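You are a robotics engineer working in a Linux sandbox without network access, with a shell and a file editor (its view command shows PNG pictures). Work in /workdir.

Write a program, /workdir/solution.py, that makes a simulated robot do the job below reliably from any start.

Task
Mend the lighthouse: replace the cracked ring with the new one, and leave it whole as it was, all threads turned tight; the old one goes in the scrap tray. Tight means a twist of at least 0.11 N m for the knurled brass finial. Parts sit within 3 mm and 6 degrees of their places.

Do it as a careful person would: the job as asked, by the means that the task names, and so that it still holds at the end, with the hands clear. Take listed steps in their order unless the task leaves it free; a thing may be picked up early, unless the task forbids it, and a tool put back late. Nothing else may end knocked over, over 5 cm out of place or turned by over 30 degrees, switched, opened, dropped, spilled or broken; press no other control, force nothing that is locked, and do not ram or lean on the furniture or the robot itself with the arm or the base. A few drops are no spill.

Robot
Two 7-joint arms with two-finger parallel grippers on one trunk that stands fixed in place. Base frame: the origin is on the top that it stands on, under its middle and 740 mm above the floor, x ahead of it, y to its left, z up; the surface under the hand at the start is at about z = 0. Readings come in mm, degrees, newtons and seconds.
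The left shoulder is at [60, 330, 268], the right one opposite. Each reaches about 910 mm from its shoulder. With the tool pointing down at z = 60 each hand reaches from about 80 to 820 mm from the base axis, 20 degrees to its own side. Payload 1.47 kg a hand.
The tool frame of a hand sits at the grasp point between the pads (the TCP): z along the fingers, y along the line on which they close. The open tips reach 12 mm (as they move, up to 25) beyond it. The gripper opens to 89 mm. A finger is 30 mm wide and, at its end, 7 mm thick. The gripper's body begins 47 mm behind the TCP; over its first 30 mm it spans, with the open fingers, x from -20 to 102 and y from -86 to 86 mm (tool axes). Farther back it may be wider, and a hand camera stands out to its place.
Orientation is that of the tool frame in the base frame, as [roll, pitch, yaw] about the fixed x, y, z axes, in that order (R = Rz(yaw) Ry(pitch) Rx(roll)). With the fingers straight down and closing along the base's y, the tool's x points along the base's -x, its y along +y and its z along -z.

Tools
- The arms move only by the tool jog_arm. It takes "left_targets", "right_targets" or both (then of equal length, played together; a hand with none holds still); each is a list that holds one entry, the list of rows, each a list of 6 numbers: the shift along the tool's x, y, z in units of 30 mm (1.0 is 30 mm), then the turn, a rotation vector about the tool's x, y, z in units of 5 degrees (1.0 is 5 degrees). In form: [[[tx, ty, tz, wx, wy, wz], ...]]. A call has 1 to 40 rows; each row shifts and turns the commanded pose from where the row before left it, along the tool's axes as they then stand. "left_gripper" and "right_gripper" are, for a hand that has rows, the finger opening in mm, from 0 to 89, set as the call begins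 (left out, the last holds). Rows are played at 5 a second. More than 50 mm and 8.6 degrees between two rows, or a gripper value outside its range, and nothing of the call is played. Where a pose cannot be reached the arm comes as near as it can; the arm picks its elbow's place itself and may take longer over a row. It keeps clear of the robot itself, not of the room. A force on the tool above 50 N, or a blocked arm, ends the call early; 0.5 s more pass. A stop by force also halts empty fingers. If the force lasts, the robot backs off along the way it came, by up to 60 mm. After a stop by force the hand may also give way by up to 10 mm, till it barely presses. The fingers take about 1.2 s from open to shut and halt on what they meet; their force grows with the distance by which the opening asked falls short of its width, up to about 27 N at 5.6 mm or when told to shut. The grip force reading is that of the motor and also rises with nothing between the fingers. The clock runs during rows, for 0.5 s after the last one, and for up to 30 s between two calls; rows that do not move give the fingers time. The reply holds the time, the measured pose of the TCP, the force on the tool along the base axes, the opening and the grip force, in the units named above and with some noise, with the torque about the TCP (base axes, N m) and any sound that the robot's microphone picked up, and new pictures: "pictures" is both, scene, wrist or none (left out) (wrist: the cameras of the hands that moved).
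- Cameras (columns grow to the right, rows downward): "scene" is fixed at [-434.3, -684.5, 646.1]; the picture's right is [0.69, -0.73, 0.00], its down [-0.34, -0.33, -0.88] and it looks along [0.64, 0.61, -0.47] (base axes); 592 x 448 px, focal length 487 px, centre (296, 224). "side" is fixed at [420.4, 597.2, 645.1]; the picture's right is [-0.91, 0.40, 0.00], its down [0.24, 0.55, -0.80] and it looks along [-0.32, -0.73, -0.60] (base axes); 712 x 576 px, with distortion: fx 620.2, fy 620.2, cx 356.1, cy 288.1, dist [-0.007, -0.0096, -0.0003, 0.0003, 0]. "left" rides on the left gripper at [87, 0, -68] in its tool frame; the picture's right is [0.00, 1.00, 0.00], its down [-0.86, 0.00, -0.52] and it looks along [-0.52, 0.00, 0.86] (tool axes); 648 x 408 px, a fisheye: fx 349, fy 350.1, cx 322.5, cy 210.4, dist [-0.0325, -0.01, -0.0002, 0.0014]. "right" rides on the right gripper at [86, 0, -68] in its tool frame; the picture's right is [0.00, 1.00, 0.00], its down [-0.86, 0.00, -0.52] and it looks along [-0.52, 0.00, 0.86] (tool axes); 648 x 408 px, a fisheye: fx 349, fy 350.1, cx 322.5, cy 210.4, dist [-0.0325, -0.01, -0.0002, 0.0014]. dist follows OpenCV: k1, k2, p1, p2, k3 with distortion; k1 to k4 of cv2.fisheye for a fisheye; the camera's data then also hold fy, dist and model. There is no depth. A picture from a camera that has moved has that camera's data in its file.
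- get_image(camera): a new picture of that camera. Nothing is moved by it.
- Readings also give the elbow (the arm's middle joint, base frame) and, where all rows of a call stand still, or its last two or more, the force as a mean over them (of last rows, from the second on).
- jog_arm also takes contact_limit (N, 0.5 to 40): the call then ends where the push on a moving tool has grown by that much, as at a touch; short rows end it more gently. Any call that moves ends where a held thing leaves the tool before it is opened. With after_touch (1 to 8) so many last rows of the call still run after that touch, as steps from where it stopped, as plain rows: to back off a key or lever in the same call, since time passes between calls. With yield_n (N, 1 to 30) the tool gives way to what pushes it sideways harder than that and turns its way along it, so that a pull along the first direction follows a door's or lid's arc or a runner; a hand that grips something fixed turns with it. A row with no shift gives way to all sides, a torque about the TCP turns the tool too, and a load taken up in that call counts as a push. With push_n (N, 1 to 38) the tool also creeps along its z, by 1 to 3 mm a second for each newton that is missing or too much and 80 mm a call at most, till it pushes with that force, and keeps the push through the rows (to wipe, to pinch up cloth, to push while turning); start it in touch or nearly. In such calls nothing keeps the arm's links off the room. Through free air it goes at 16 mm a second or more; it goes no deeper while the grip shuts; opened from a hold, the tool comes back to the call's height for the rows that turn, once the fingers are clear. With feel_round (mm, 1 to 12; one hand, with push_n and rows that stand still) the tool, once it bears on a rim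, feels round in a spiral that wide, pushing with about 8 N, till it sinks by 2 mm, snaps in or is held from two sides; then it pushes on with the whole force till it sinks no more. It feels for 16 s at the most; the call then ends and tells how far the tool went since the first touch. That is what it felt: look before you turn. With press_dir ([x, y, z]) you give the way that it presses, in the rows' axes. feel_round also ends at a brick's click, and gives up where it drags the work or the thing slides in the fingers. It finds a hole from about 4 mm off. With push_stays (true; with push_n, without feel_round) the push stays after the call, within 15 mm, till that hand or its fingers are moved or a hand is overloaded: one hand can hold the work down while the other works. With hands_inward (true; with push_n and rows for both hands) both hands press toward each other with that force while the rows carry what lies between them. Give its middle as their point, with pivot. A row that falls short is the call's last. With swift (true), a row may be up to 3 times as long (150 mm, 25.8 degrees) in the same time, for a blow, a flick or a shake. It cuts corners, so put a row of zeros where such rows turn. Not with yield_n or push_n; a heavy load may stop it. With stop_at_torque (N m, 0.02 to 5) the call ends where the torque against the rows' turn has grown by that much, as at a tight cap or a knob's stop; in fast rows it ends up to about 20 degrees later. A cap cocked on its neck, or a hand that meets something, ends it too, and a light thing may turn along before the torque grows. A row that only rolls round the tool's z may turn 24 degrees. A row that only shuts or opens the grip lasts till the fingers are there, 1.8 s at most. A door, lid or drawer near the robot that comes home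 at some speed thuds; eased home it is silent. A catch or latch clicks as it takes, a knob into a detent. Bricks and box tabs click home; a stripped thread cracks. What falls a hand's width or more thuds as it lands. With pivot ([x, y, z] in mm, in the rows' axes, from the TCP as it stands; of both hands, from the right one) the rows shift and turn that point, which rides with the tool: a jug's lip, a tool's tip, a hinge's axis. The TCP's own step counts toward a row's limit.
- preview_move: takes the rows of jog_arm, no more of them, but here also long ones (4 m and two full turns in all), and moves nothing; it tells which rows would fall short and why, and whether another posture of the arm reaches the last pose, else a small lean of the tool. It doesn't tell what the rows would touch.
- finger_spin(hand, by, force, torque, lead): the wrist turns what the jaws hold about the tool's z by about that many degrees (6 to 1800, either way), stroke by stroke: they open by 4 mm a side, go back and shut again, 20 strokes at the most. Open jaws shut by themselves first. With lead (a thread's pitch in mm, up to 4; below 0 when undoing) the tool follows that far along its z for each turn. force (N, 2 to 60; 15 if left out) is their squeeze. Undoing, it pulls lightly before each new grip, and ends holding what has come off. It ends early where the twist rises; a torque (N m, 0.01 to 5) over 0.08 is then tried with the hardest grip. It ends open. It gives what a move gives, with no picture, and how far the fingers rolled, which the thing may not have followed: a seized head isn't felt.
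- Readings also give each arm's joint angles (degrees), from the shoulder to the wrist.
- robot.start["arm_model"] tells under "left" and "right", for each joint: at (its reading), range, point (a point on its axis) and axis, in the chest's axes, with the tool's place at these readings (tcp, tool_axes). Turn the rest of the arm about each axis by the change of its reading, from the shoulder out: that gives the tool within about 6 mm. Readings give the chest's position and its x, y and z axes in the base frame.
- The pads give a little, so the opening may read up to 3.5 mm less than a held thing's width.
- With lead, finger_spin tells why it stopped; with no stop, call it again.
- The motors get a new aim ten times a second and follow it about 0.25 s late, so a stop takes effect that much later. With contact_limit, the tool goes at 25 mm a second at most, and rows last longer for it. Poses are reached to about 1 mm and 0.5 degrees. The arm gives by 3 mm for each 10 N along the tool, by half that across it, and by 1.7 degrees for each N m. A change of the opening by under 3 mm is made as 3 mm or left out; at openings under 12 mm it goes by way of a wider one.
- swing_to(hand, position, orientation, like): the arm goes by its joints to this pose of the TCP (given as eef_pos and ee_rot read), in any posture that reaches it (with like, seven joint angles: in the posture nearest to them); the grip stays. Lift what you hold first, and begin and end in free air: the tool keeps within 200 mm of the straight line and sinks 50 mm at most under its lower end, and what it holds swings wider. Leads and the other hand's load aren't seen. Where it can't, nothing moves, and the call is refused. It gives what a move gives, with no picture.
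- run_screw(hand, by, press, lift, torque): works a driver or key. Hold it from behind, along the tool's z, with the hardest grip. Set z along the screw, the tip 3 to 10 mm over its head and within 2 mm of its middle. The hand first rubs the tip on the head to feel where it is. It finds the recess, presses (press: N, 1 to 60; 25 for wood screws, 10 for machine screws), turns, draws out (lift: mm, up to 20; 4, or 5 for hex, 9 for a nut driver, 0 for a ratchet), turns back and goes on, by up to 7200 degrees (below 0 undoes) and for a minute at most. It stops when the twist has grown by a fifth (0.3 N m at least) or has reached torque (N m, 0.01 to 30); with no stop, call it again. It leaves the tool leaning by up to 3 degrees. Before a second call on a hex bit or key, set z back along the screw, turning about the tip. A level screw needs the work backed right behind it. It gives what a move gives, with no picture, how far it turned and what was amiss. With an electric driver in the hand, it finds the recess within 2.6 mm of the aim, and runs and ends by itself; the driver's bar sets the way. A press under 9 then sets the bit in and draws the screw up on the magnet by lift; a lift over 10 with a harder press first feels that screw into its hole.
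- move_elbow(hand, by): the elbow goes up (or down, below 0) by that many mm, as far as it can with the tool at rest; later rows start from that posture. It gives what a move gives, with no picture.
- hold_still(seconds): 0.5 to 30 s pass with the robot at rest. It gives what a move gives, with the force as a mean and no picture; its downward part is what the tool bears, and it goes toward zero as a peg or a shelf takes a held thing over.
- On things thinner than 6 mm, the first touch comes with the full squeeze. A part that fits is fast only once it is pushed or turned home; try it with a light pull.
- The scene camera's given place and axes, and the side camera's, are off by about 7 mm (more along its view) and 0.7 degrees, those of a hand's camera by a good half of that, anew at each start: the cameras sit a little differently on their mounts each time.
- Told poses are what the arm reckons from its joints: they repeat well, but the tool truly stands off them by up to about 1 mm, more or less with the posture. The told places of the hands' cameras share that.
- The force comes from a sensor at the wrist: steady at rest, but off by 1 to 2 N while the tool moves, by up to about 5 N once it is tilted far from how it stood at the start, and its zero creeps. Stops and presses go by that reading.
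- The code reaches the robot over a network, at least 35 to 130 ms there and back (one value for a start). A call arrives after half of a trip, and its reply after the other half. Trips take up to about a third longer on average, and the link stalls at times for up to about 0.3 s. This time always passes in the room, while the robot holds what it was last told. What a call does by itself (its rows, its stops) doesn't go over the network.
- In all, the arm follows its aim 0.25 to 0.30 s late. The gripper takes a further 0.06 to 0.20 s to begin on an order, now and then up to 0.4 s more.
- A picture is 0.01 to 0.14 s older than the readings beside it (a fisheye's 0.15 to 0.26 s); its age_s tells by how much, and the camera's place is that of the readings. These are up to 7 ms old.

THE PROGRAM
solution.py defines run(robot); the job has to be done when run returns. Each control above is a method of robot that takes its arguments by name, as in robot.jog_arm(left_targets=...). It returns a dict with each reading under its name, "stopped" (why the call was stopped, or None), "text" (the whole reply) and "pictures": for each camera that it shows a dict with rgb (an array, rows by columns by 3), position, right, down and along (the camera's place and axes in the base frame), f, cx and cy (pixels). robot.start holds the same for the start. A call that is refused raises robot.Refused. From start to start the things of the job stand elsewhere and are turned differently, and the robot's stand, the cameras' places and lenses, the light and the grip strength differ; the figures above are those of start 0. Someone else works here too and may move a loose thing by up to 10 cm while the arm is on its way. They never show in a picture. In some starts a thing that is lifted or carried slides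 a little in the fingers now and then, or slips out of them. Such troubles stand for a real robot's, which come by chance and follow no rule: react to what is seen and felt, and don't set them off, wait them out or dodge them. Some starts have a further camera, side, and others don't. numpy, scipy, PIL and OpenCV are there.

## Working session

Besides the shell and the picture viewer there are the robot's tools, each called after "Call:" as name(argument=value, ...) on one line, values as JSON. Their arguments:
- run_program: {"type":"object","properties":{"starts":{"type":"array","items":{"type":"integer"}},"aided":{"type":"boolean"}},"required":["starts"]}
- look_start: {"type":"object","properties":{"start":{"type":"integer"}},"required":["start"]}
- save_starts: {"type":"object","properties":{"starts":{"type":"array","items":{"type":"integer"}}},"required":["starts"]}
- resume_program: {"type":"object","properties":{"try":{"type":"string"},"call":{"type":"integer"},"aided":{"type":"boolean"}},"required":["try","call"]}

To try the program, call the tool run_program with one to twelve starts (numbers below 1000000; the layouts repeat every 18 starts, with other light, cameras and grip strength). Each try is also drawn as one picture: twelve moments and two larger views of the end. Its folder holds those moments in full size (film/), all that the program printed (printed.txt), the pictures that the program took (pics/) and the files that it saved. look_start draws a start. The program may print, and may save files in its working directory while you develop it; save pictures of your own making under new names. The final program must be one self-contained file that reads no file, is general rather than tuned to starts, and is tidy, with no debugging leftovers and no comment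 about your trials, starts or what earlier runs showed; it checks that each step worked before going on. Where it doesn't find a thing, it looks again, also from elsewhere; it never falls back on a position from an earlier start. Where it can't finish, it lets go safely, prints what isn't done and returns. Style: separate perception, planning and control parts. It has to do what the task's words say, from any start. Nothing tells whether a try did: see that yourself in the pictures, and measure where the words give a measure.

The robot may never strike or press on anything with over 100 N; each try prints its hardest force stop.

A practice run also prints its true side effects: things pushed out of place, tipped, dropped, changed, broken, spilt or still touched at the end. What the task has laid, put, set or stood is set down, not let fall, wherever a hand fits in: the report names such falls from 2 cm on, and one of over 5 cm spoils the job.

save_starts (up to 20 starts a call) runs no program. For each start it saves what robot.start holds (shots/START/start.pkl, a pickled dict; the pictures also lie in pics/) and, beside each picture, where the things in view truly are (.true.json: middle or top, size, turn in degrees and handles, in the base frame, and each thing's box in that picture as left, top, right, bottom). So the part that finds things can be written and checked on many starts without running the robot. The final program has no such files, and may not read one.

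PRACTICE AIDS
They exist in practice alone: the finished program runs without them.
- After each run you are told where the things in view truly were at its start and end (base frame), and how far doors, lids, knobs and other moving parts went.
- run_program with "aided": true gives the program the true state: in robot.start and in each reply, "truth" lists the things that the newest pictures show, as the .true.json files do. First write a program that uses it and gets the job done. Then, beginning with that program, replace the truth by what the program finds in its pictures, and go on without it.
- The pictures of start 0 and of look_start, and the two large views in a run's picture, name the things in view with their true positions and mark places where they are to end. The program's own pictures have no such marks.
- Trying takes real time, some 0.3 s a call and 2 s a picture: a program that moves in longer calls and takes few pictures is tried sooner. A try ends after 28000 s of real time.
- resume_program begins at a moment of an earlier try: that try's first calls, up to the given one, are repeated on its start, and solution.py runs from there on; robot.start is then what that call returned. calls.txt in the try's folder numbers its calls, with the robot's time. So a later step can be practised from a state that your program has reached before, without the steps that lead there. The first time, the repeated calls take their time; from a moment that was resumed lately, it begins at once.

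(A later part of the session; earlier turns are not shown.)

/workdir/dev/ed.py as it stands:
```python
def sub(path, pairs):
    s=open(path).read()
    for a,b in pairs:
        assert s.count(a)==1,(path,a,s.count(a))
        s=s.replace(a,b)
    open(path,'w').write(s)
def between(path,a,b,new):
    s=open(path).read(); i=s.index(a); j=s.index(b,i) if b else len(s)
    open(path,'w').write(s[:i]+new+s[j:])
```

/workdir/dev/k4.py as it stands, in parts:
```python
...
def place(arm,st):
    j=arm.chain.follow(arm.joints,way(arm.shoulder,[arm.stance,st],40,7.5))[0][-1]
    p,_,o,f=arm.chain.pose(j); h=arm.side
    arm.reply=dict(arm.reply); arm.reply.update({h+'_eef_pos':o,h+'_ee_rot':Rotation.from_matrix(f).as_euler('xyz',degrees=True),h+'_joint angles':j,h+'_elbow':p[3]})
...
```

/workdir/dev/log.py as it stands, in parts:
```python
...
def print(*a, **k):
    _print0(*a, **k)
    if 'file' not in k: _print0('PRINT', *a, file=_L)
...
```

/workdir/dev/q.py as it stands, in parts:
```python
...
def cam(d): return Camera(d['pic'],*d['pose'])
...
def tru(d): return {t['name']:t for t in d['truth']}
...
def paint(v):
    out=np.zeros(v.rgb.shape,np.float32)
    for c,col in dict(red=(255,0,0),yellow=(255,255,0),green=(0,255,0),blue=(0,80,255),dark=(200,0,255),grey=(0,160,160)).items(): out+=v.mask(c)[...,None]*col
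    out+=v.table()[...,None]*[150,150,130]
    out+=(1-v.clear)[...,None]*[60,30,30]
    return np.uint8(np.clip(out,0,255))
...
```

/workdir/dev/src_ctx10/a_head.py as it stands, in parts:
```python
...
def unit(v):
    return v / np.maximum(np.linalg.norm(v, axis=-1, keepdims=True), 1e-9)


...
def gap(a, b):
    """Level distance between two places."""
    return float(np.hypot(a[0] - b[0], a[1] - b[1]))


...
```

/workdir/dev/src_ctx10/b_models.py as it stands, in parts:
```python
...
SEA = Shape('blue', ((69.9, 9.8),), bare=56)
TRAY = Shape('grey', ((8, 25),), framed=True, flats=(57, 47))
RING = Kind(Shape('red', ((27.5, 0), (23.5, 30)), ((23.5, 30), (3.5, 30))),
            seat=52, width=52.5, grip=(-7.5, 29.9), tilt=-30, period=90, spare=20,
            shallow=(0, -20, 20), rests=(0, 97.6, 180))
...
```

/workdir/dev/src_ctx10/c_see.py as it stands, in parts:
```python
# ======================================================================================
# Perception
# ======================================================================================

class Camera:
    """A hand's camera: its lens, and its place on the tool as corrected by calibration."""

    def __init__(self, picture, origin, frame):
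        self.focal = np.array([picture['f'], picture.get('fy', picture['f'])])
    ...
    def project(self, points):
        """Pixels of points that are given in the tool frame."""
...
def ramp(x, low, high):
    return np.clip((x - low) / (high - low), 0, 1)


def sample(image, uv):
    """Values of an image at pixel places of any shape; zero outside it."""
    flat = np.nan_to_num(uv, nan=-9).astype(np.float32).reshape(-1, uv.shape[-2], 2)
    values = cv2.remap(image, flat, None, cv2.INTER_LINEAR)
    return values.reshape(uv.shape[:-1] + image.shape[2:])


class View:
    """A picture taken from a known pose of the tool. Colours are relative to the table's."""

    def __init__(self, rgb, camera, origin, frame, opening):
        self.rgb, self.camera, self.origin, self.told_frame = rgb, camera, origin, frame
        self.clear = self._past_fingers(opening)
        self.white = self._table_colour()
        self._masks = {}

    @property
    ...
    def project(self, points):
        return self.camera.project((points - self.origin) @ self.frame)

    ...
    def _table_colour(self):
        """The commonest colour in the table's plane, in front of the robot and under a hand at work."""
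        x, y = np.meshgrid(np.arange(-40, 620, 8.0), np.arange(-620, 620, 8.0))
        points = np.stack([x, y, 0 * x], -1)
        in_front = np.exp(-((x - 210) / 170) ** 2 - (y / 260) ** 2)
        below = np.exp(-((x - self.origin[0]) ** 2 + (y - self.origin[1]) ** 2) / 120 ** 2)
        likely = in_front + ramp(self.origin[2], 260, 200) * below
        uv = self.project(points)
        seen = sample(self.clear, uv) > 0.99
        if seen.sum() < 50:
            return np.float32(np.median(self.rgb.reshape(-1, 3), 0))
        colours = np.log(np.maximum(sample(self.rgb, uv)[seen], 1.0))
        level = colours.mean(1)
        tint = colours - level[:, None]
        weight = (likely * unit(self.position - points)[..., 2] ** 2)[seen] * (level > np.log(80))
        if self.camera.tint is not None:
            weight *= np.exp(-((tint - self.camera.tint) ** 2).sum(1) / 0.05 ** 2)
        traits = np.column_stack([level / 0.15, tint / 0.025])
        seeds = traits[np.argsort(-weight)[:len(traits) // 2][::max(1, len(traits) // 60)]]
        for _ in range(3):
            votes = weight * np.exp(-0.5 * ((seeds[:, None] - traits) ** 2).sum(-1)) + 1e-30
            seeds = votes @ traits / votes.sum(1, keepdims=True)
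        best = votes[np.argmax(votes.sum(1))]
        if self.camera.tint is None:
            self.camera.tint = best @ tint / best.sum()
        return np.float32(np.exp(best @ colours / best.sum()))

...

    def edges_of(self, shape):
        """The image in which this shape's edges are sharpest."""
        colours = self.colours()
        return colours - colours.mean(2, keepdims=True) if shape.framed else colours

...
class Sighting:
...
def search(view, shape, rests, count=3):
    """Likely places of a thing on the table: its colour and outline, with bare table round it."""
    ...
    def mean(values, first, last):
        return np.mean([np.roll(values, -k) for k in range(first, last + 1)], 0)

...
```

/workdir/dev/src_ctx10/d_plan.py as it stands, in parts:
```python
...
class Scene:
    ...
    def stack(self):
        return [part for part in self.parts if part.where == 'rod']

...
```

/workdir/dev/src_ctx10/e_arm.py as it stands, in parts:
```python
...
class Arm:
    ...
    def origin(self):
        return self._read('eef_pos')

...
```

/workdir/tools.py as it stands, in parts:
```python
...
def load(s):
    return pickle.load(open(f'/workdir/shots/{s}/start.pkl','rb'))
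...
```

View /workdir/v/s206.png

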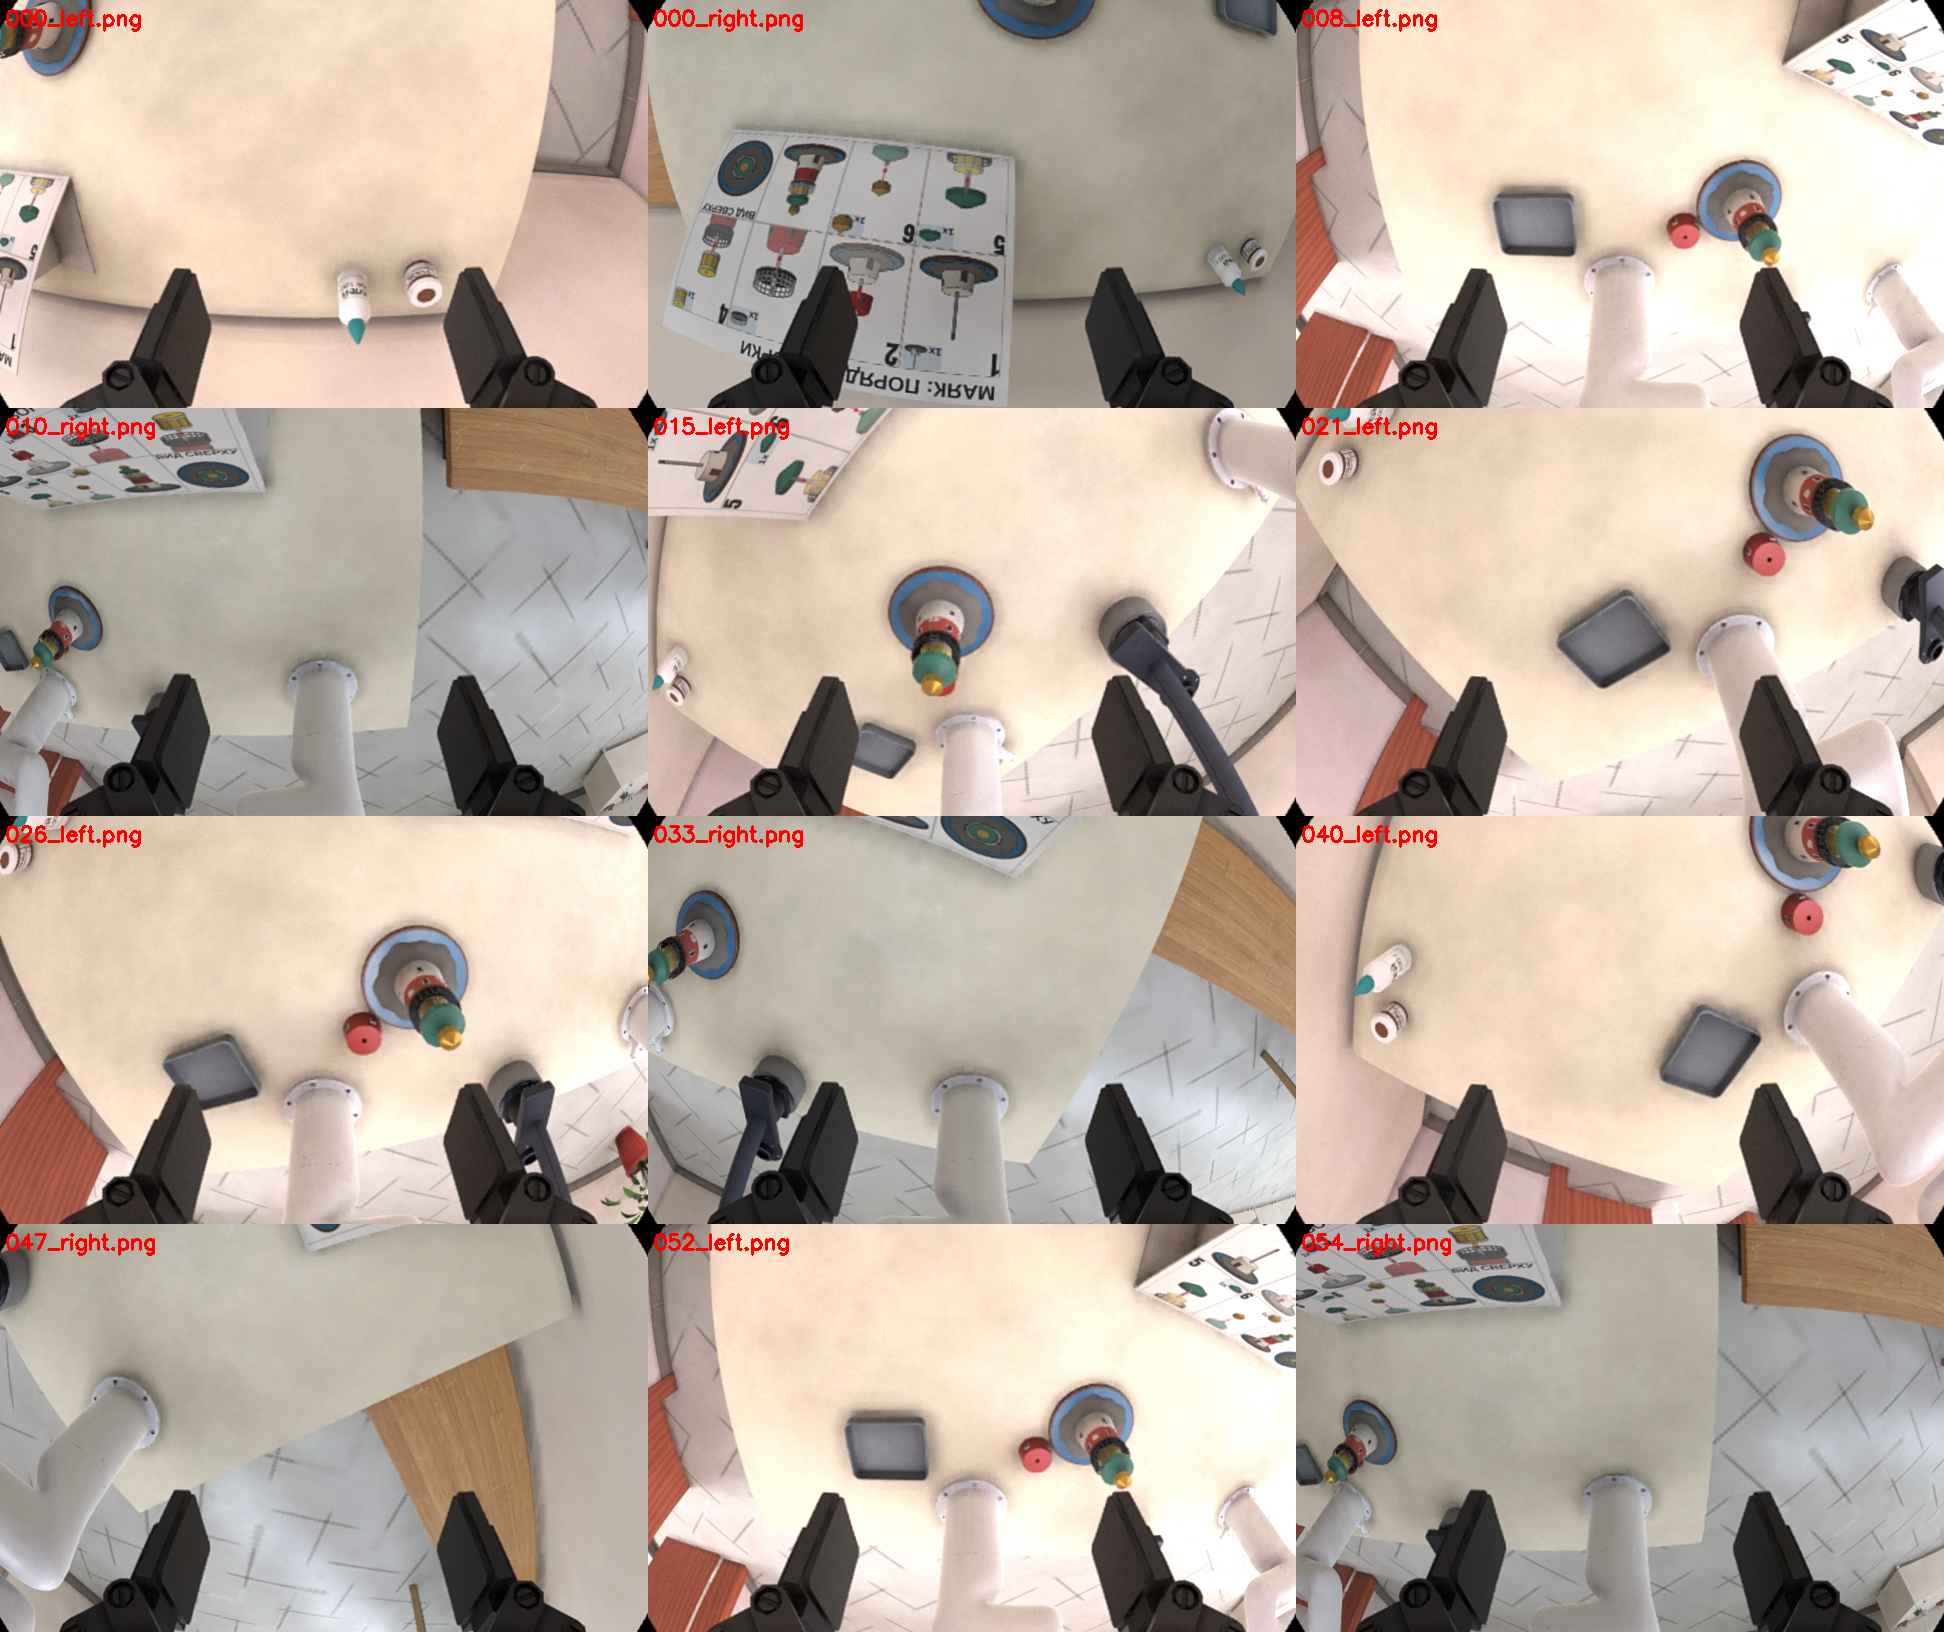

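```bash
cd /workdir && cat > dev/un.py <<'E'
exec(open('/workdir/dev/q.py').read())
import json
_s0=load(8)
_c0={h:Camera(_s0['pictures'][h],np.array(_s0[h+'_eef_pos']),Rotation.from_euler('xyz',_s0[h+'_ee_rot'],degrees=True).as_matrix()) for h in('left','right')}
class Run:
    """pictures of an unaided run with reconstructed tool poses"""
    def __init__(s,run):
        s.D=f'/workdir/runs/{run}/pics/'; s.cams={}
        s.ns=sorted((int(f.split('/')[-1][:3]),f.split('_')[-1][:-4]) for f in glob.glob(s.D+'*.png') if f.endswith(('left.png','right.png')))
        s.ns=[x for x in s.ns if x[0]>0]; s.side=dict(s.ns)
    def view(s,n,op=89):
        h=s.side[n]; j=json.load(open(s.D+f'{n:03d}_{h}.json')); j['rgb']=cv2.imread(s.D+f'{n:03d}_{h}.png')[:,:,::-1].copy()
        A=np.array([j[k] for k in('right','down','along')]); fr=Rotation.from_matrix(np.linalg.solve(A,_c0[h].told_axes)).as_matrix()
        o=np.array(j['position'])-fr@_c0[h].told_place
        if h not in s.cams: s.cams[h]=Camera(j,o,fr)
        return View(j['rgb'],s.cams[h],o,fr,op)
E
cat > dev/q53.py <<'E'
exec(open('/workdir/dev/un.py').read())
R=Run('044_start206'); ims=[]
for n,h in R.ns[:8]:
    v=R.view(n); print(n,h,v.white,v.camera.tint.round(3),[(s.place[:2].round(),round(s.score,2)) for s in search(v,TRAY,[0])],[(s.place[:2].round(),round(s.score,2)) for s in search(v,RING.shape,[0],1)], 'clip',(v.rgb.max(2)>=254).mean().round(2), (v.rgb.min(2)>=250).mean().round(2))
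    if h=='left': ims.append(np.vstack([v.rgb,paint(v)]))
cv2.imwrite('v/q53.png',np.hstack(ims[:3])[:,:,::-1])
E
python3 dev/q53.py
```

```text
8 left [254.22 253.74 237.98] [ 0.02  0.02 -0.04] [(array([259., 159.]), np.float64(0.29)), (array([251., 169.]), np.float64(0.27)), (array([160., 483.]), np.float64(0.13))] [(array([183., 238.]), np.float64(0.89))] clip 0.48 0.1
10 right [175.14 169.53 156.18] [ 0.05  0.02 -0.07] [(array([188., 440.]), np.float64(0.34)), (array([256., 127.]), np.float64(0.26)), (array([ 419., -182.]), np.float64(0.09))] [(array([220., 202.]), np.float64(0.3))] clip 0.0 0.0
15 left [251.36 232.19 211.3 ] [ 0.02  0.02 -0.04] [(array([179., 462.]), np.float64(0.63)), (array([195., 443.]), np.float64(0.35)), (array([-53.,  27.]), np.float64(0.31))] [(array([108., 826.]), np.float64(0.63))] clip 0.14 0.0
21 left [253.97 241.16 219.81] [ 0.02  0.02 -0.04] [] [] clip 0.18 0.0
26 left [253.82 241.   220.25] [ 0.02  0.02 -0.04] [] [] clip 0.17 0.0
33 right [189.69 183.74 169.59] [ 0.05  0.02 -0.07] [(array([-27.,  12.]), np.float64(0.32)), (array([-31.,  24.]), np.float64(0.22)), (array([242., 142.]), np.float64(0.11))] [(array([215., 191.]), np.float64(0.26))] clip 0.0 0.0
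40 left [253.2  238.64 216.89] [ 0.02  0.02 -0.04] [] [] clip 0.13 0.0
47 right [185.43 179.59 165.79] [ 0.05  0.02 -0.07] [] [] clip 0.0 0.0
```

View /workdir/v/q53.png

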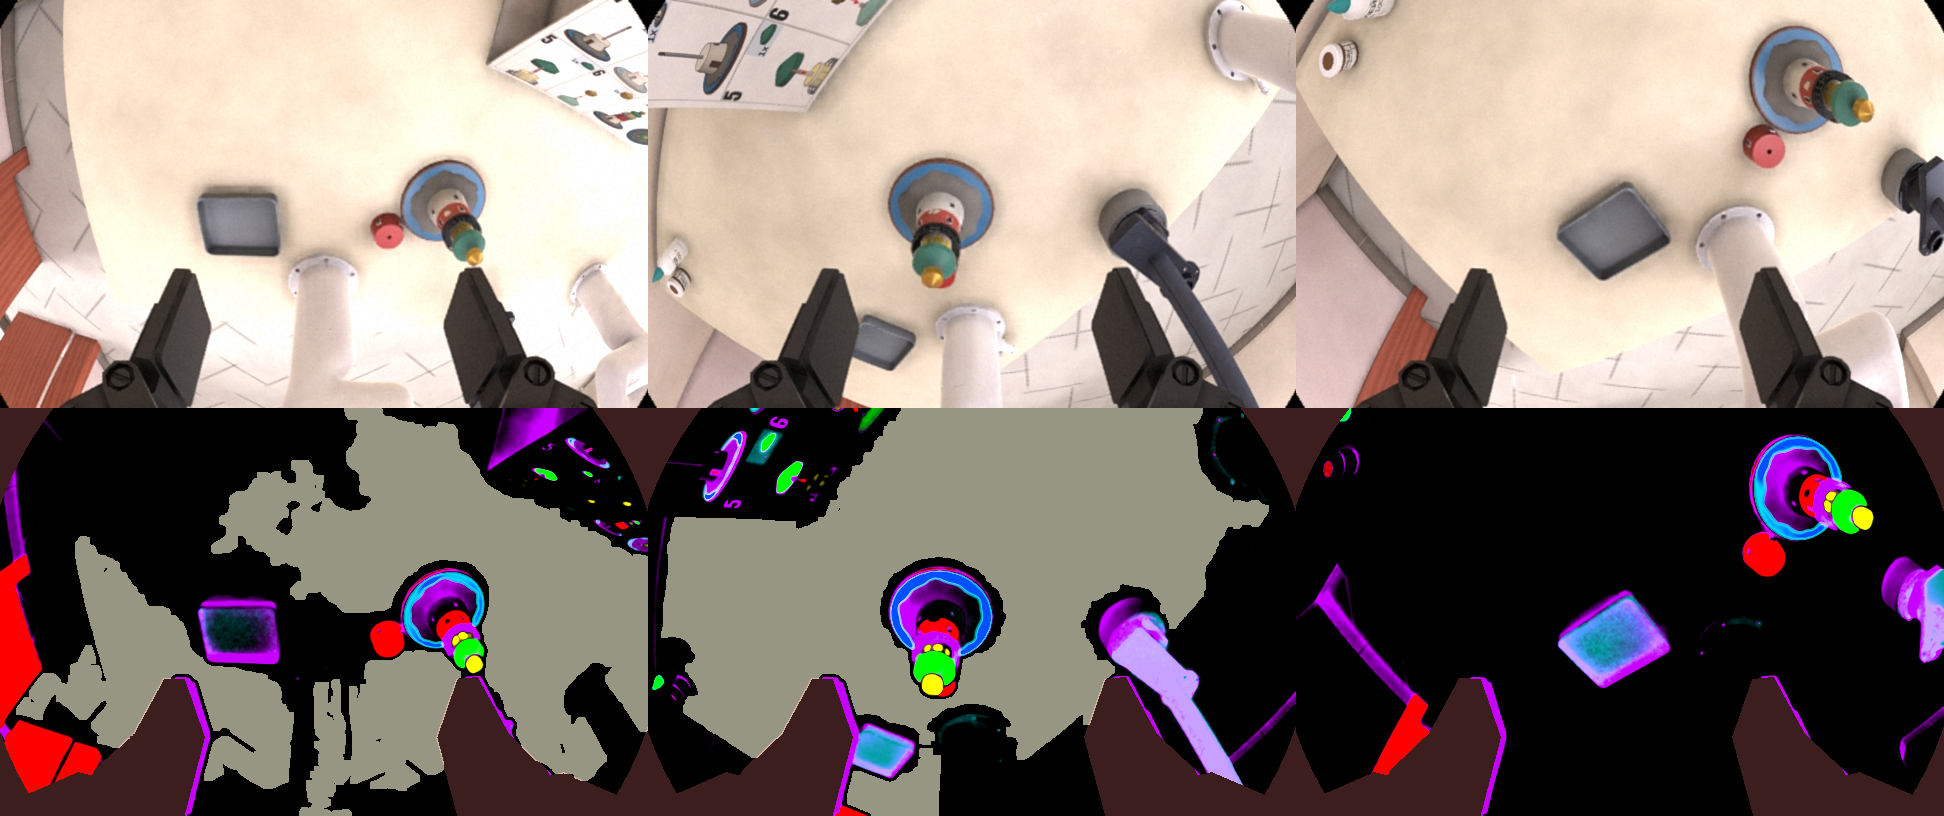

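```bash
cd /workdir && ls shots | wc -l && cat > dev/q54.py <<'E'
exec(open('/workdir/dev/un.py').read())
import os
seen={}; 
for run in sorted(os.listdir('runs'))[::-1]:
    st=int(run.split('start')[1])
    if st in seen or int(run[:3])<22: continue
    try: R=Run(run)
    except Exception: continue
    out={}
    for n,h in R.ns[:4]:
        if h in out: continue
        try: v=R.view(n)
        except Exception as e: continue
        if v.origin[2]<390: continue
        out[h]=(v.white,v.camera.tint,(v.rgb.max(2)>=252).mean())
    if out: seen[st]=out
L=[(w.mean(),st,h,w,t,c) for st,o in seen.items() for h,(w,t,c) in o.items()]
L.sort(key=lambda x:x[0]); print(len(L))
for l in L[:8]+L[-14:]: print(l[1],l[2],l[3].round(),l[4].round(3),round(l[5],2))
T=np.array([l[4] for l in L]); print(T.mean(0),T.std(0),T.min(0),T.max(0)); print(np.percentile([l[0] for l in L],[5,25,50,75,95]))
E
python3 dev/q54.py
```

```text
18
227
150 right [126. 110.  97.] [ 0.14 -0.   -0.13] 0.0
199 right [135. 127. 118.] [ 0.07  0.   -0.07] 0.0
163 right [142. 130. 112.] [ 0.11  0.02 -0.13] 0.0
193 right [146. 131. 116.] [ 0.12  0.01 -0.12] 0.0
161 right [145. 134. 115.] [ 0.1   0.02 -0.12] 0.0
115 right [140. 131. 126.] [ 0.06 -0.01 -0.05] 0.0
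171 right [145. 138. 126.] [ 0.07  0.01 -0.08] 0.0
126 right [141. 139. 132.] [ 0.03  0.01 -0.04] 0.0
130 left [215. 196. 175.] [ 0.1   0.01 -0.11] 0.01
204 left [214. 196. 176.] [ 0.1   0.01 -0.1 ] 0.0
116 right [210. 197. 180.] [ 0.07  0.01 -0.08] 0.01
153 left [212. 200. 178.] [ 0.08  0.02 -0.1 ] 0.01
134 right [205. 197. 190.] [ 0.04 -0.   -0.04] 0.01
152 left [213. 202. 184.] [ 0.06  0.01 -0.08] 0.0
4 left [209. 204. 190.] [ 0.04  0.02 -0.06] 0.0
176 left [224. 202. 186.] [ 0.1  -0.01 -0.09] 0.02
186 left [217. 205. 193.] [ 0.06  0.   -0.06] 0.0
123 left [220. 210. 192.] [ 0.06  0.01 -0.07] 0.02
189 left [229. 214. 198.] [ 0.07  0.01 -0.08] 0.04
172 left [224. 218. 205.] [ 0.04  0.01 -0.05] 0.0
127 right [219. 224. 215.] [-0.    0.02 -0.02] 0.11
206 left [254. 254. 238.] [ 0.02  0.02 -0.04] 0.58
[ 0.07  0.01 -0.08] [0.03 0.01 0.03] [-0.   -0.01 -0.16] [ 0.15  0.03 -0.01]
[140.88 155.8  168.5  182.37 195.73]
```

```bash
cd /workdir && python3 - <<'E'
import sys; sys.path.insert(0,'dev')
from ed import sub,between
between('src/c_see.py',"        colours = np.log(np.maximum(sample(self.rgb, uv)[seen], 1.0))","    def edges_of(self, shape):",'''        rgb = np.maximum(sample(self.rgb, uv)[seen], 1.0)
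        weight = (likely * unit(self.position - points)[..., 2] ** 2)[seen] * (rgb.mean(1) > 60)
        if self.camera.tint is None:
            self.camera.tint = tint_of(commonest(rgb, weight * (rgb.max(1) < CLIPPING[0])))
        rgb = unclipped(rgb, np.exp(self.camera.tint))
        return np.float32(commonest(rgb, weight * np.exp(-((tint_of(rgb) - self.camera.tint) ** 2).sum(1) / 0.05 ** 2)))

    def colours(self, blur=0.6):
        return cv2.GaussianBlur(self._relative, (0, 0), blur)

''')
sub('src/c_see.py',[('''class View:
''','''def tint_of(rgb):
    return np.log(rgb) - np.log(rgb).mean(-1, keepdims=True)


def commonest(rgb, weight):
    """The colour round which most of the weight of these colours gathers."""
    traits = np.column_stack([np.log(rgb).mean(1) / 0.15, tint_of(rgb) / 0.025])
    seeds = traits[np.argsort(-weight)[:len(traits) // 2][::max(1, len(traits) // 60)]]
    for _ in range(3):
        votes = weight * np.exp(-0.5 * ((seeds[:, None] - traits) ** 2).sum(-1)) + 1e-30
        seeds = votes @ traits / votes.sum(1, keepdims=True)
    best = votes[np.argmax(votes.sum(1))]
    return np.exp(best @ np.log(rgb) / best.sum())


def unclipped(rgb, white):
    """Colours with each overexposed channel raised till it stands as high over this white as any other."""
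    raised = white * (rgb / white).max(-1, keepdims=True)
    return rgb + ramp(np.float32(rgb), *CLIPPING) * (raised - rgb)


class View:
'''),
('''        self.white = self._table_colour()
''','''        white = self._table_colour()
        self._relative = unclipped(rgb, white) / white
'''),
('''# Perception
# ======================================================================================

''','''# Perception
# ======================================================================================

CLIPPING = (246, 253)         # pixel values from which a channel may be and surely is overexposed


''')])
E
grep -n "\.white" src/*.py; sed -i 's/v\.white/v._table_colour()/' dev/q53.py; python3 dev/q53.py
```

```text
8 left [289.51 260.21 235.69] [ 0.1 -0.  -0.1] [(array([174., 473.]), np.float64(0.75)), (array([176., 434.]), np.float64(0.26)), (array([170., 520.]), np.float64(0.24))] [(array([183., 238.]), np.float64(0.92))] clip 0.48 0.1
10 right [175.24 169.63 156.25] [ 0.05  0.02 -0.07] [(array([188., 440.]), np.float64(0.34)), (array([256., 128.]), np.float64(0.26)), (array([ 419., -182.]), np.float64(0.09))] [(array([220., 202.]), np.float64(0.3))] clip 0.0 0.0
15 left [251.32 225.99 204.69] [ 0.1 -0.  -0.1] [(array([179., 462.]), np.float64(0.64)), (array([194., 440.]), np.float64(0.31)), (array([-55.,  26.]), np.float64(0.24))] [(array([109., 826.]), np.float64(0.64))] clip 0.14 0.0
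21 left [259.82 232.84 211.42] [ 0.1 -0.  -0.1] [(array([173., 476.]), np.float64(0.69)), (array([-31., -35.]), np.float64(0.31)), (array([176., 440.]), np.float64(0.26))] [(array([184., 239.]), np.float64(0.88))] clip 0.18 0.0
26 left [257.77 231.14 209.98] [ 0.1 -0.  -0.1] [(array([174., 470.]), np.float64(0.66)), (array([-40.,  -7.]), np.float64(0.3)), (array([-36., -22.]), np.float64(0.25))] [(array([184., 237.]), np.float64(0.91))] clip 0.17 0.0
33 right [189.69 183.75 169.6 ] [ 0.05  0.02 -0.07] [(array([-27.,  12.]), np.float64(0.32)), (array([-31.,  24.]), np.float64(0.22)), (array([242., 142.]), np.float64(0.11))] [(array([215., 191.]), np.float64(0.26))] clip 0.0 0.0
40 left [252.73 226.92 205.24] [ 0.1 -0.  -0.1] [(array([174., 476.]), np.float64(0.64)), (array([178., 439.]), np.float64(0.28)), (array([170., 524.]), np.float64(0.2))] [(array([185., 239.]), np.float64(0.87))] clip 0.13 0.0
47 right [185.43 179.59 165.79] [ 0.05  0.02 -0.07] [] [] clip 0.0 0.0
```

View /workdir/v/q53.png

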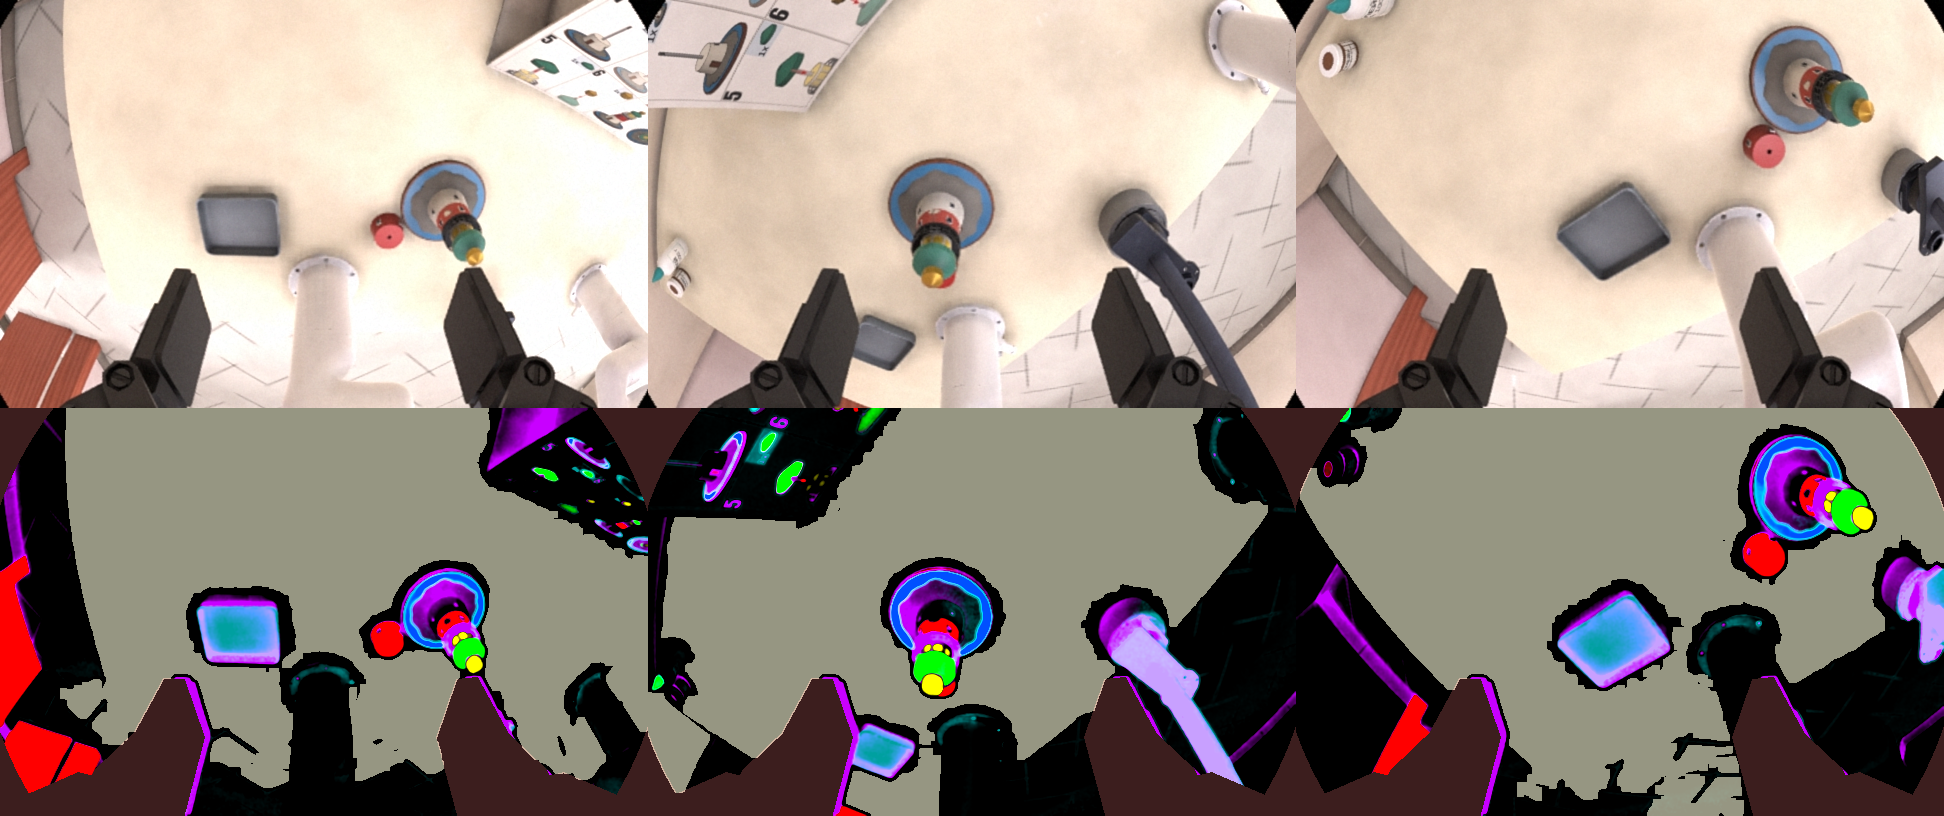

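```bash
cd /workdir && cat > dev/q55.py <<'E'
exec(open('/workdir/dev/q.py').read())
import os
from multiprocessing import Pool
seen={}
for run in sorted(os.listdir('runs'))[::-1]:
    st=int(run.split('start')[1])
    if st not in seen and int(run[:3])>=27 and os.path.exists(f'runs/{run}/shot_002.pkl') and 'STEP 0' in open(f'runs/{run}/log.txt').read(200): seen[st]=run
T={'lighthouse rock':SEA,'mayak scrap':TRAY,'new ring':RING.shape}
def one(a):
    run,target=a; cams={}; gains={}; res={k:[] for k in T}; false=0; tints=[]
    for n in range(5):
        d=pickle.load(open(f'runs/{run}/shot_{n:03d}.pkl','rb'))
        if not ('survey' in d['tag'] or 'find' in d['tag']): break
        rgb=cv2.imdecode(d['pic']['rgb'],1); h=d['side']
        if h not in cams:
            c=cam(d); w=View(rgb,c,*d['pose'],d['opening'])._table_colour(); t0=c.tint
            gains[h]=target/w.mean() if target else 1; cams[h]=cam(d)
        else: t0=None
        rgb=np.uint8(np.clip(rgb*gains[h],0,255).round())
        v=View(rgb,cams[h],*d['pose'],d['opening']); tr=tru(d)
        if t0 is not None: tints.append(np.linalg.norm(cams[h].tint-t0))
        if n==0: TR={}
        TR.update(tr)
        for k,s in T.items():
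            for x in search(v,s,[0]):
                if k in TR:
                    p=TR[k].get('centre',TR[k].get('top'))
                    if gap(x.place,p)<25: res[k].append(x.score); break
    return run,{k:(sorted(x)[::-1]+[0,0])[:2] for k,x in res.items()},max(tints)
if __name__=='__main__':
    runs=sorted(seen.values())[-int(sys.argv[1]):]; print(len(runs))
    for target in map(int,sys.argv[2:]):
        out=Pool(2).map(one,[(r,target) for r in runs])
        print('level',target,'tint err',np.percentile([o[2] for o in out],[50,90,100]).round(3))
        for k in T: print('  ',k,'best',np.percentile([o[1][k][0] for o in out],[0,5,25,50]),'second',np.percentile([o[1][k][1] for o in out],[0,5,25,50]))
E
time python3 dev/q55.py 36 0 90 250 280 310
```

```text
36
level 0 tint err [0. 0. 0.]
   lighthouse rock best [0.66 0.69 0.76 0.8 ] second [0.   0.   0.   0.71]
   mayak scrap best [0.58 0.68 0.75 0.79] second [0.   0.66 0.71 0.73]
   new ring best [0.87 0.89 0.93 0.95] second [0.83 0.85 0.89 0.93]
level 90 tint err [0. 0. 0.]
   lighthouse rock best [0.66 0.68 0.76 0.8 ] second [0.   0.   0.   0.72]
   mayak scrap best [0.58 0.69 0.75 0.79] second [0.   0.64 0.7  0.73]
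   new ring best [0.87 0.89 0.93 0.95] second [0.83 0.85 0.89 0.93]
level 250 tint err [0.01 0.02 0.17]
   lighthouse rock best [0.   0.67 0.76 0.8 ] second [0.  0.  0.  0.7]
   mayak scrap best [0.52 0.68 0.76 0.8 ] second [0.   0.47 0.71 0.74]
   new ring best [0.86 0.89 0.93 0.95] second [0.   0.82 0.88 0.91]
level 280 tint err [0.06 0.19 0.19]
   lighthouse rock best [0.   0.   0.66 0.78] second [0.   0.   0.   0.55]
   mayak scrap best [0.   0.43 0.66 0.78] second [0.   0.   0.   0.65]
   new ring best [0.25 0.81 0.93 0.95] second [0.13 0.66 0.88 0.92]
level 310 tint err [0.17 0.2  0.2 ]
   lighthouse rock best [0.   0.22 0.63 0.73] second [0.   0.   0.   0.48]
   mayak scrap best [0.   0.   0.   0.62] second [0. 0. 0. 0.]
   new ring best [0.78 0.89 0.94 0.96] second [0.44 0.82 0.88 0.93]
real	6m17.539s
user	11m32.549s
sys	0m1.631s
```

```bash
cd /workdir && cat > dev/q56.py <<'E'
exec(open('/workdir/dev/un.py').read())
import os
seen={}
for run in sorted(os.listdir('runs'))[::-1]:
    st=int(run.split('start')[1])
    if st in seen or int(run[:3])<22: continue
    R=Run(run); out={}
    for n,h in R.ns[:4]:
        if h in out: continue
        v=R.view(n)
        if v.origin[2]>390: out[h]=v
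    if out: seen[st]=out
S=[]
for st,o in seen.items():
    for h,v in o.items():
        x, y = np.meshgrid(np.arange(-40, 620, 8.0), np.arange(-620, 620, 8.0))
        points = np.stack([x, y, 0 * x], -1)
        likely = np.exp(-((x - 210) / 170) ** 2 - (y / 260) ** 2)
        uv = v.project(points); sn = sample(v.clear, uv) > 0.99
        S.append((st,h,np.maximum(sample(v.rgb, uv)[sn], 1.0),(likely * unit(v.position - points)[..., 2] ** 2)[sn],v.camera.tint,v._table_colour().mean(),(unit(v.position - points)[..., 2] ** 2)[sn]))
pickle.dump(S,open('dev/tints.pkl','wb'))
E
python3 dev/q56.py; cat > dev/q57.py <<'E'
exec(open('/workdir/dev/q.py').read())
S=pickle.load(open('dev/tints.pkl','rb')); B=np.array([.07,.01,-.08])
def a(rgb,w): return tint_of(commonest(rgb,w*(rgb.max(1)<246)))
def b(s):
    return lambda rgb,w: tint_of(commonest(rgb,w*(rgb.max(1)<246)*np.exp(-((tint_of(rgb)-B)**2).sum(1)/s**2)))
def c(s,k):
    def f(rgb,w):
        lv=np.log(commonest(rgb,w)).mean()
        return tint_of(commonest(rgb,w*(rgb.max(1)<246)*np.exp(-((tint_of(rgb)-B)**2).sum(1)/s**2-((np.log(rgb).mean(1)-lv)/k)**2)))
    return f
for target in (0,250,265,280,310):
    for name,f in dict(a=a,b15=b(.15),b10=b(.1),b07=b(.07),c=c(.1,.3)).items():
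        E=[]
        for st,h,rgb,w,t,lv,_ in S[::2]:
            if st==206: continue
            r=np.clip(rgb*(target/lv if target else 1),1,255); E.append(np.linalg.norm(f(r,w*(r.mean(1)>60))-t))
        print(target,name,np.percentile(E,[50,75,90,97,100]).round(3).tolist())
E
time python3 dev/q57.py
```

```text
0 a [0.0, 0.0, 0.0, 0.0, 0.0]
0 b15 [0.0, 0.0, 0.001, 0.001, 0.002]
0 b10 [0.001, 0.001, 0.002, 0.003, 0.004]
0 b07 [0.001, 0.002, 0.004, 0.007, 0.009]
0 c [0.001, 0.001, 0.002, 0.003, 0.004]
250 a [0.008, 0.012, 0.015, 0.023, 0.03]
250 b15 [0.008, 0.011, 0.015, 0.027, 0.062]
250 b10 [0.008, 0.011, 0.017, 0.051, 0.17]
250 b07 [0.008, 0.012, 0.032, 0.065, 0.169]
250 c [0.007, 0.01, 0.012, 0.037, 0.077]
265 a [0.011, 0.018, 0.045, 0.184, 0.187]
265 b15 [0.01, 0.014, 0.032, 0.054, 0.171]
265 b10 [0.01, 0.015, 0.036, 0.06, 0.171]
265 b07 [0.011, 0.017, 0.05, 0.064, 0.169]
265 c [0.008, 0.013, 0.024, 0.053, 0.074]
280 a [0.017, 0.063, 0.184, 0.19, 0.193]
280 b15 [0.011, 0.03, 0.05, 0.066, 0.174]
280 b10 [0.012, 0.031, 0.05, 0.061, 0.171]
280 b07 [0.012, 0.026, 0.05, 0.067, 0.17]
280 c [0.009, 0.014, 0.043, 0.063, 0.172]
310 a [0.068, 0.185, 0.193, 0.196, 0.204]
310 b15 [0.046, 0.058, 0.072, 0.174, 0.183]
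310 b10 [0.036, 0.051, 0.063, 0.07, 0.177]
310 b07 [0.022, 0.044, 0.055, 0.063, 0.17]
310 c [0.014, 0.032, 0.056, 0.069, 0.172]
real	1m31.912s
user	2m59.920s
sys	0m0.186s
```

```bash
cd /workdir && sed -i 's/dict(a=a,b15=b(.15),b10=b(.1),b07=b(.07),c=c(.1,.3))/dict(n15=c(9,.15),n25=c(9,.25),p15=c(.15,.15),p25=c(.15,.25))/; s/(0,250,265,280,310)/(250,265,280,310)/' dev/q57.py && time python3 dev/q57.py
```

```text
250 n15 [0.006, 0.009, 0.012, 0.015, 0.018]
250 n25 [0.007, 0.011, 0.013, 0.017, 0.02]
250 p15 [0.006, 0.008, 0.011, 0.014, 0.017]
250 p25 [0.007, 0.009, 0.013, 0.015, 0.052]
265 n15 [0.007, 0.01, 0.017, 0.062, 0.068]
265 n25 [0.009, 0.012, 0.017, 0.053, 0.063]
265 p15 [0.007, 0.011, 0.021, 0.063, 0.074]
265 p25 [0.008, 0.012, 0.017, 0.053, 0.068]
280 n15 [0.008, 0.017, 0.062, 0.076, 0.087]
280 n25 [0.009, 0.014, 0.048, 0.061, 0.085]
280 p15 [0.007, 0.013, 0.059, 0.07, 0.082]
280 p25 [0.009, 0.015, 0.048, 0.06, 0.074]
310 n15 [0.044, 0.067, 0.079, 0.185, 0.187]
310 n25 [0.034, 0.061, 0.085, 0.185, 0.192]
310 p15 [0.034, 0.055, 0.071, 0.14, 0.184]
310 p25 [0.014, 0.05, 0.065, 0.138, 0.184]
real	1m34.510s
user	3m4.306s
sys	0m0.208s
```

```bash
cd /workdir && python3 - <<'E'
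import sys; sys.path.insert(0,'dev')
from ed import sub
sub('src/c_see.py',[('''            self.camera.tint = tint_of(commonest(rgb, weight * (rgb.max(1) < CLIPPING[0])))
        rgb = unclipped(rgb, np.exp(self.camera.tint))
        return np.float32(commonest(rgb, weight * np.exp(-((tint_of(rgb) - self.camera.tint) ** 2).sum(1) / 0.05 ** 2)))
''','''            as_bright = np.exp(-(np.log(rgb / commonest(rgb, weight)).mean(1) / 0.25) ** 2)
            self.camera.tint = tint_of(commonest(rgb, weight * as_bright * (rgb.max(1) < CLIPPING[0])))
        rgb = unclipped(rgb, np.exp(self.camera.tint))
        as_tinted = np.exp(-((tint_of(rgb) - self.camera.tint) ** 2).sum(1) / 0.05 ** 2)
        return np.float32(commonest(rgb, weight * as_tinted))
''')])
E
python3 dev/q53.py | cut -c1-150
grep -l "has left the fingers" runs/0[2-9]*/printed.txt | while read f; do echo $f $(grep -h "has left the fingers" $f | sed 's/Trying again: the //; s/ has left the fingers.//' | tr '\n' ',') $(grep -c drop $(dirname $f)/solution.py) ; done
```

```text
8 left [288.35 259.95 235.69] [ 0.1 -0.  -0.1] [(array([174., 473.]), np.float64(0.74)), (array([177., 434.]), np.float64(0.26)), (array([170., 520.])
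10 right [175.25 169.64 156.26] [ 0.05  0.02 -0.07] [(array([188., 440.]), np.float64(0.34)), (array([256., 127.]), np.float64(0.26)), (array([ 418., 
15 left [250.83 226.05 204.78] [ 0.1 -0.  -0.1] [(array([179., 462.]), np.float64(0.64)), (array([194., 440.]), np.float64(0.31)), (array([-55.,  26.]
21 left [259.01 232.83 211.43] [ 0.1 -0.  -0.1] [(array([173., 476.]), np.float64(0.68)), (array([-31., -35.]), np.float64(0.3)), (array([176., 440.])
26 left [257.   231.13 209.99] [ 0.1 -0.  -0.1] [(array([174., 470.]), np.float64(0.65)), (array([-35., -21.]), np.float64(0.31)), (array([-38., -24.]
33 right [189.69 183.75 169.6 ] [ 0.05  0.02 -0.07] [(array([-27.,  12.]), np.float64(0.32)), (array([-31.,  24.]), np.float64(0.22)), (array([242., 1
40 left [252.26 227.01 205.36] [ 0.1 -0.  -0.1] [(array([174., 476.]), np.float64(0.64)), (array([178., 439.]), np.float64(0.28)), (array([170., 524.]
47 right [185.43 179.59 165.79] [ 0.05  0.02 -0.07] [] [] clip 0.0 0.0
runs/023_start1/printed.txt gallery, 0
runs/026_start1/printed.txt cracked ring,finial, 0
runs/026_start14/printed.txt new ring, 0
runs/026_start15/printed.txt cracked ring, 0
runs/027_start108/printed.txt new ring, 0
runs/027_start110/printed.txt finial, 0
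runs/027_start120/printed.txt new ring, 0
runs/029_start118/printed.txt cracked ring, 0
runs/030_start139/printed.txt new ring, 0
runs/030_start140/printed.txt cracked ring, 0
runs/033_start144/printed.txt finial, 0
runs/033_start145/printed.txt lantern,new ring, 0
runs/033_start146/printed.txt roof,finial, 0
runs/033_start147/printed.txt gallery,cracked ring, 0
runs/033_start148/printed.txt finial,lantern, 0
runs/033_start149/printed.txt lantern,new ring, 0
runs/033_start150/printed.txt finial, 0
runs/033_start151/printed.txt gallery,cracked ring,new ring, 0
runs/034_start148/printed.txt finial,lantern, 0
runs/034_start151/printed.txt gallery,cracked ring,cracked ring,finial, 0
runs/034_start152/printed.txt finial, 0
runs/034_start153/printed.txt lantern,new ring,new ring,finial, 0
runs/034_start154/printed.txt roof,finial, 0
runs/034_start155/printed.txt gallery,cracked ring, 0
runs/034_start156/printed.txt finial, 0
runs/034_start157/printed.txt lantern,new ring, 0
runs/035_start148/printed.txt finial,lantern, 0
runs/035_start151/printed.txt gallery,cracked ring, 0
runs/035_start160/printed.txt finial,lantern, 0
runs/035_start161/printed.txt lantern,new ring, 0
runs/035_start162/printed.txt roof,new ring,finial, 0
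runs/035_start163/printed.txt gallery,cracked ring,cracked ring,finial, 0
runs/036_start166/printed.txt finial, 0
runs/036_start167/printed.txt new ring, 0
runs/037_start166/printed.txt new ring, 0
runs/038_start185/printed.txt finial, 0
runs/040_start120/printed.txt cracked ring, 0
runs/040_start185/printed.txt finial, 0
runs/040_start188/printed.txt new ring, 0
runs/044_start204/printed.txt finial, 0
runs/044_start205/printed.txt finial, 0
runs/044_start207/printed.txt cracked ring, 0
runs/044_start210/printed.txt finial, 0
runs/044_start211/printed.txt finial, 0
```

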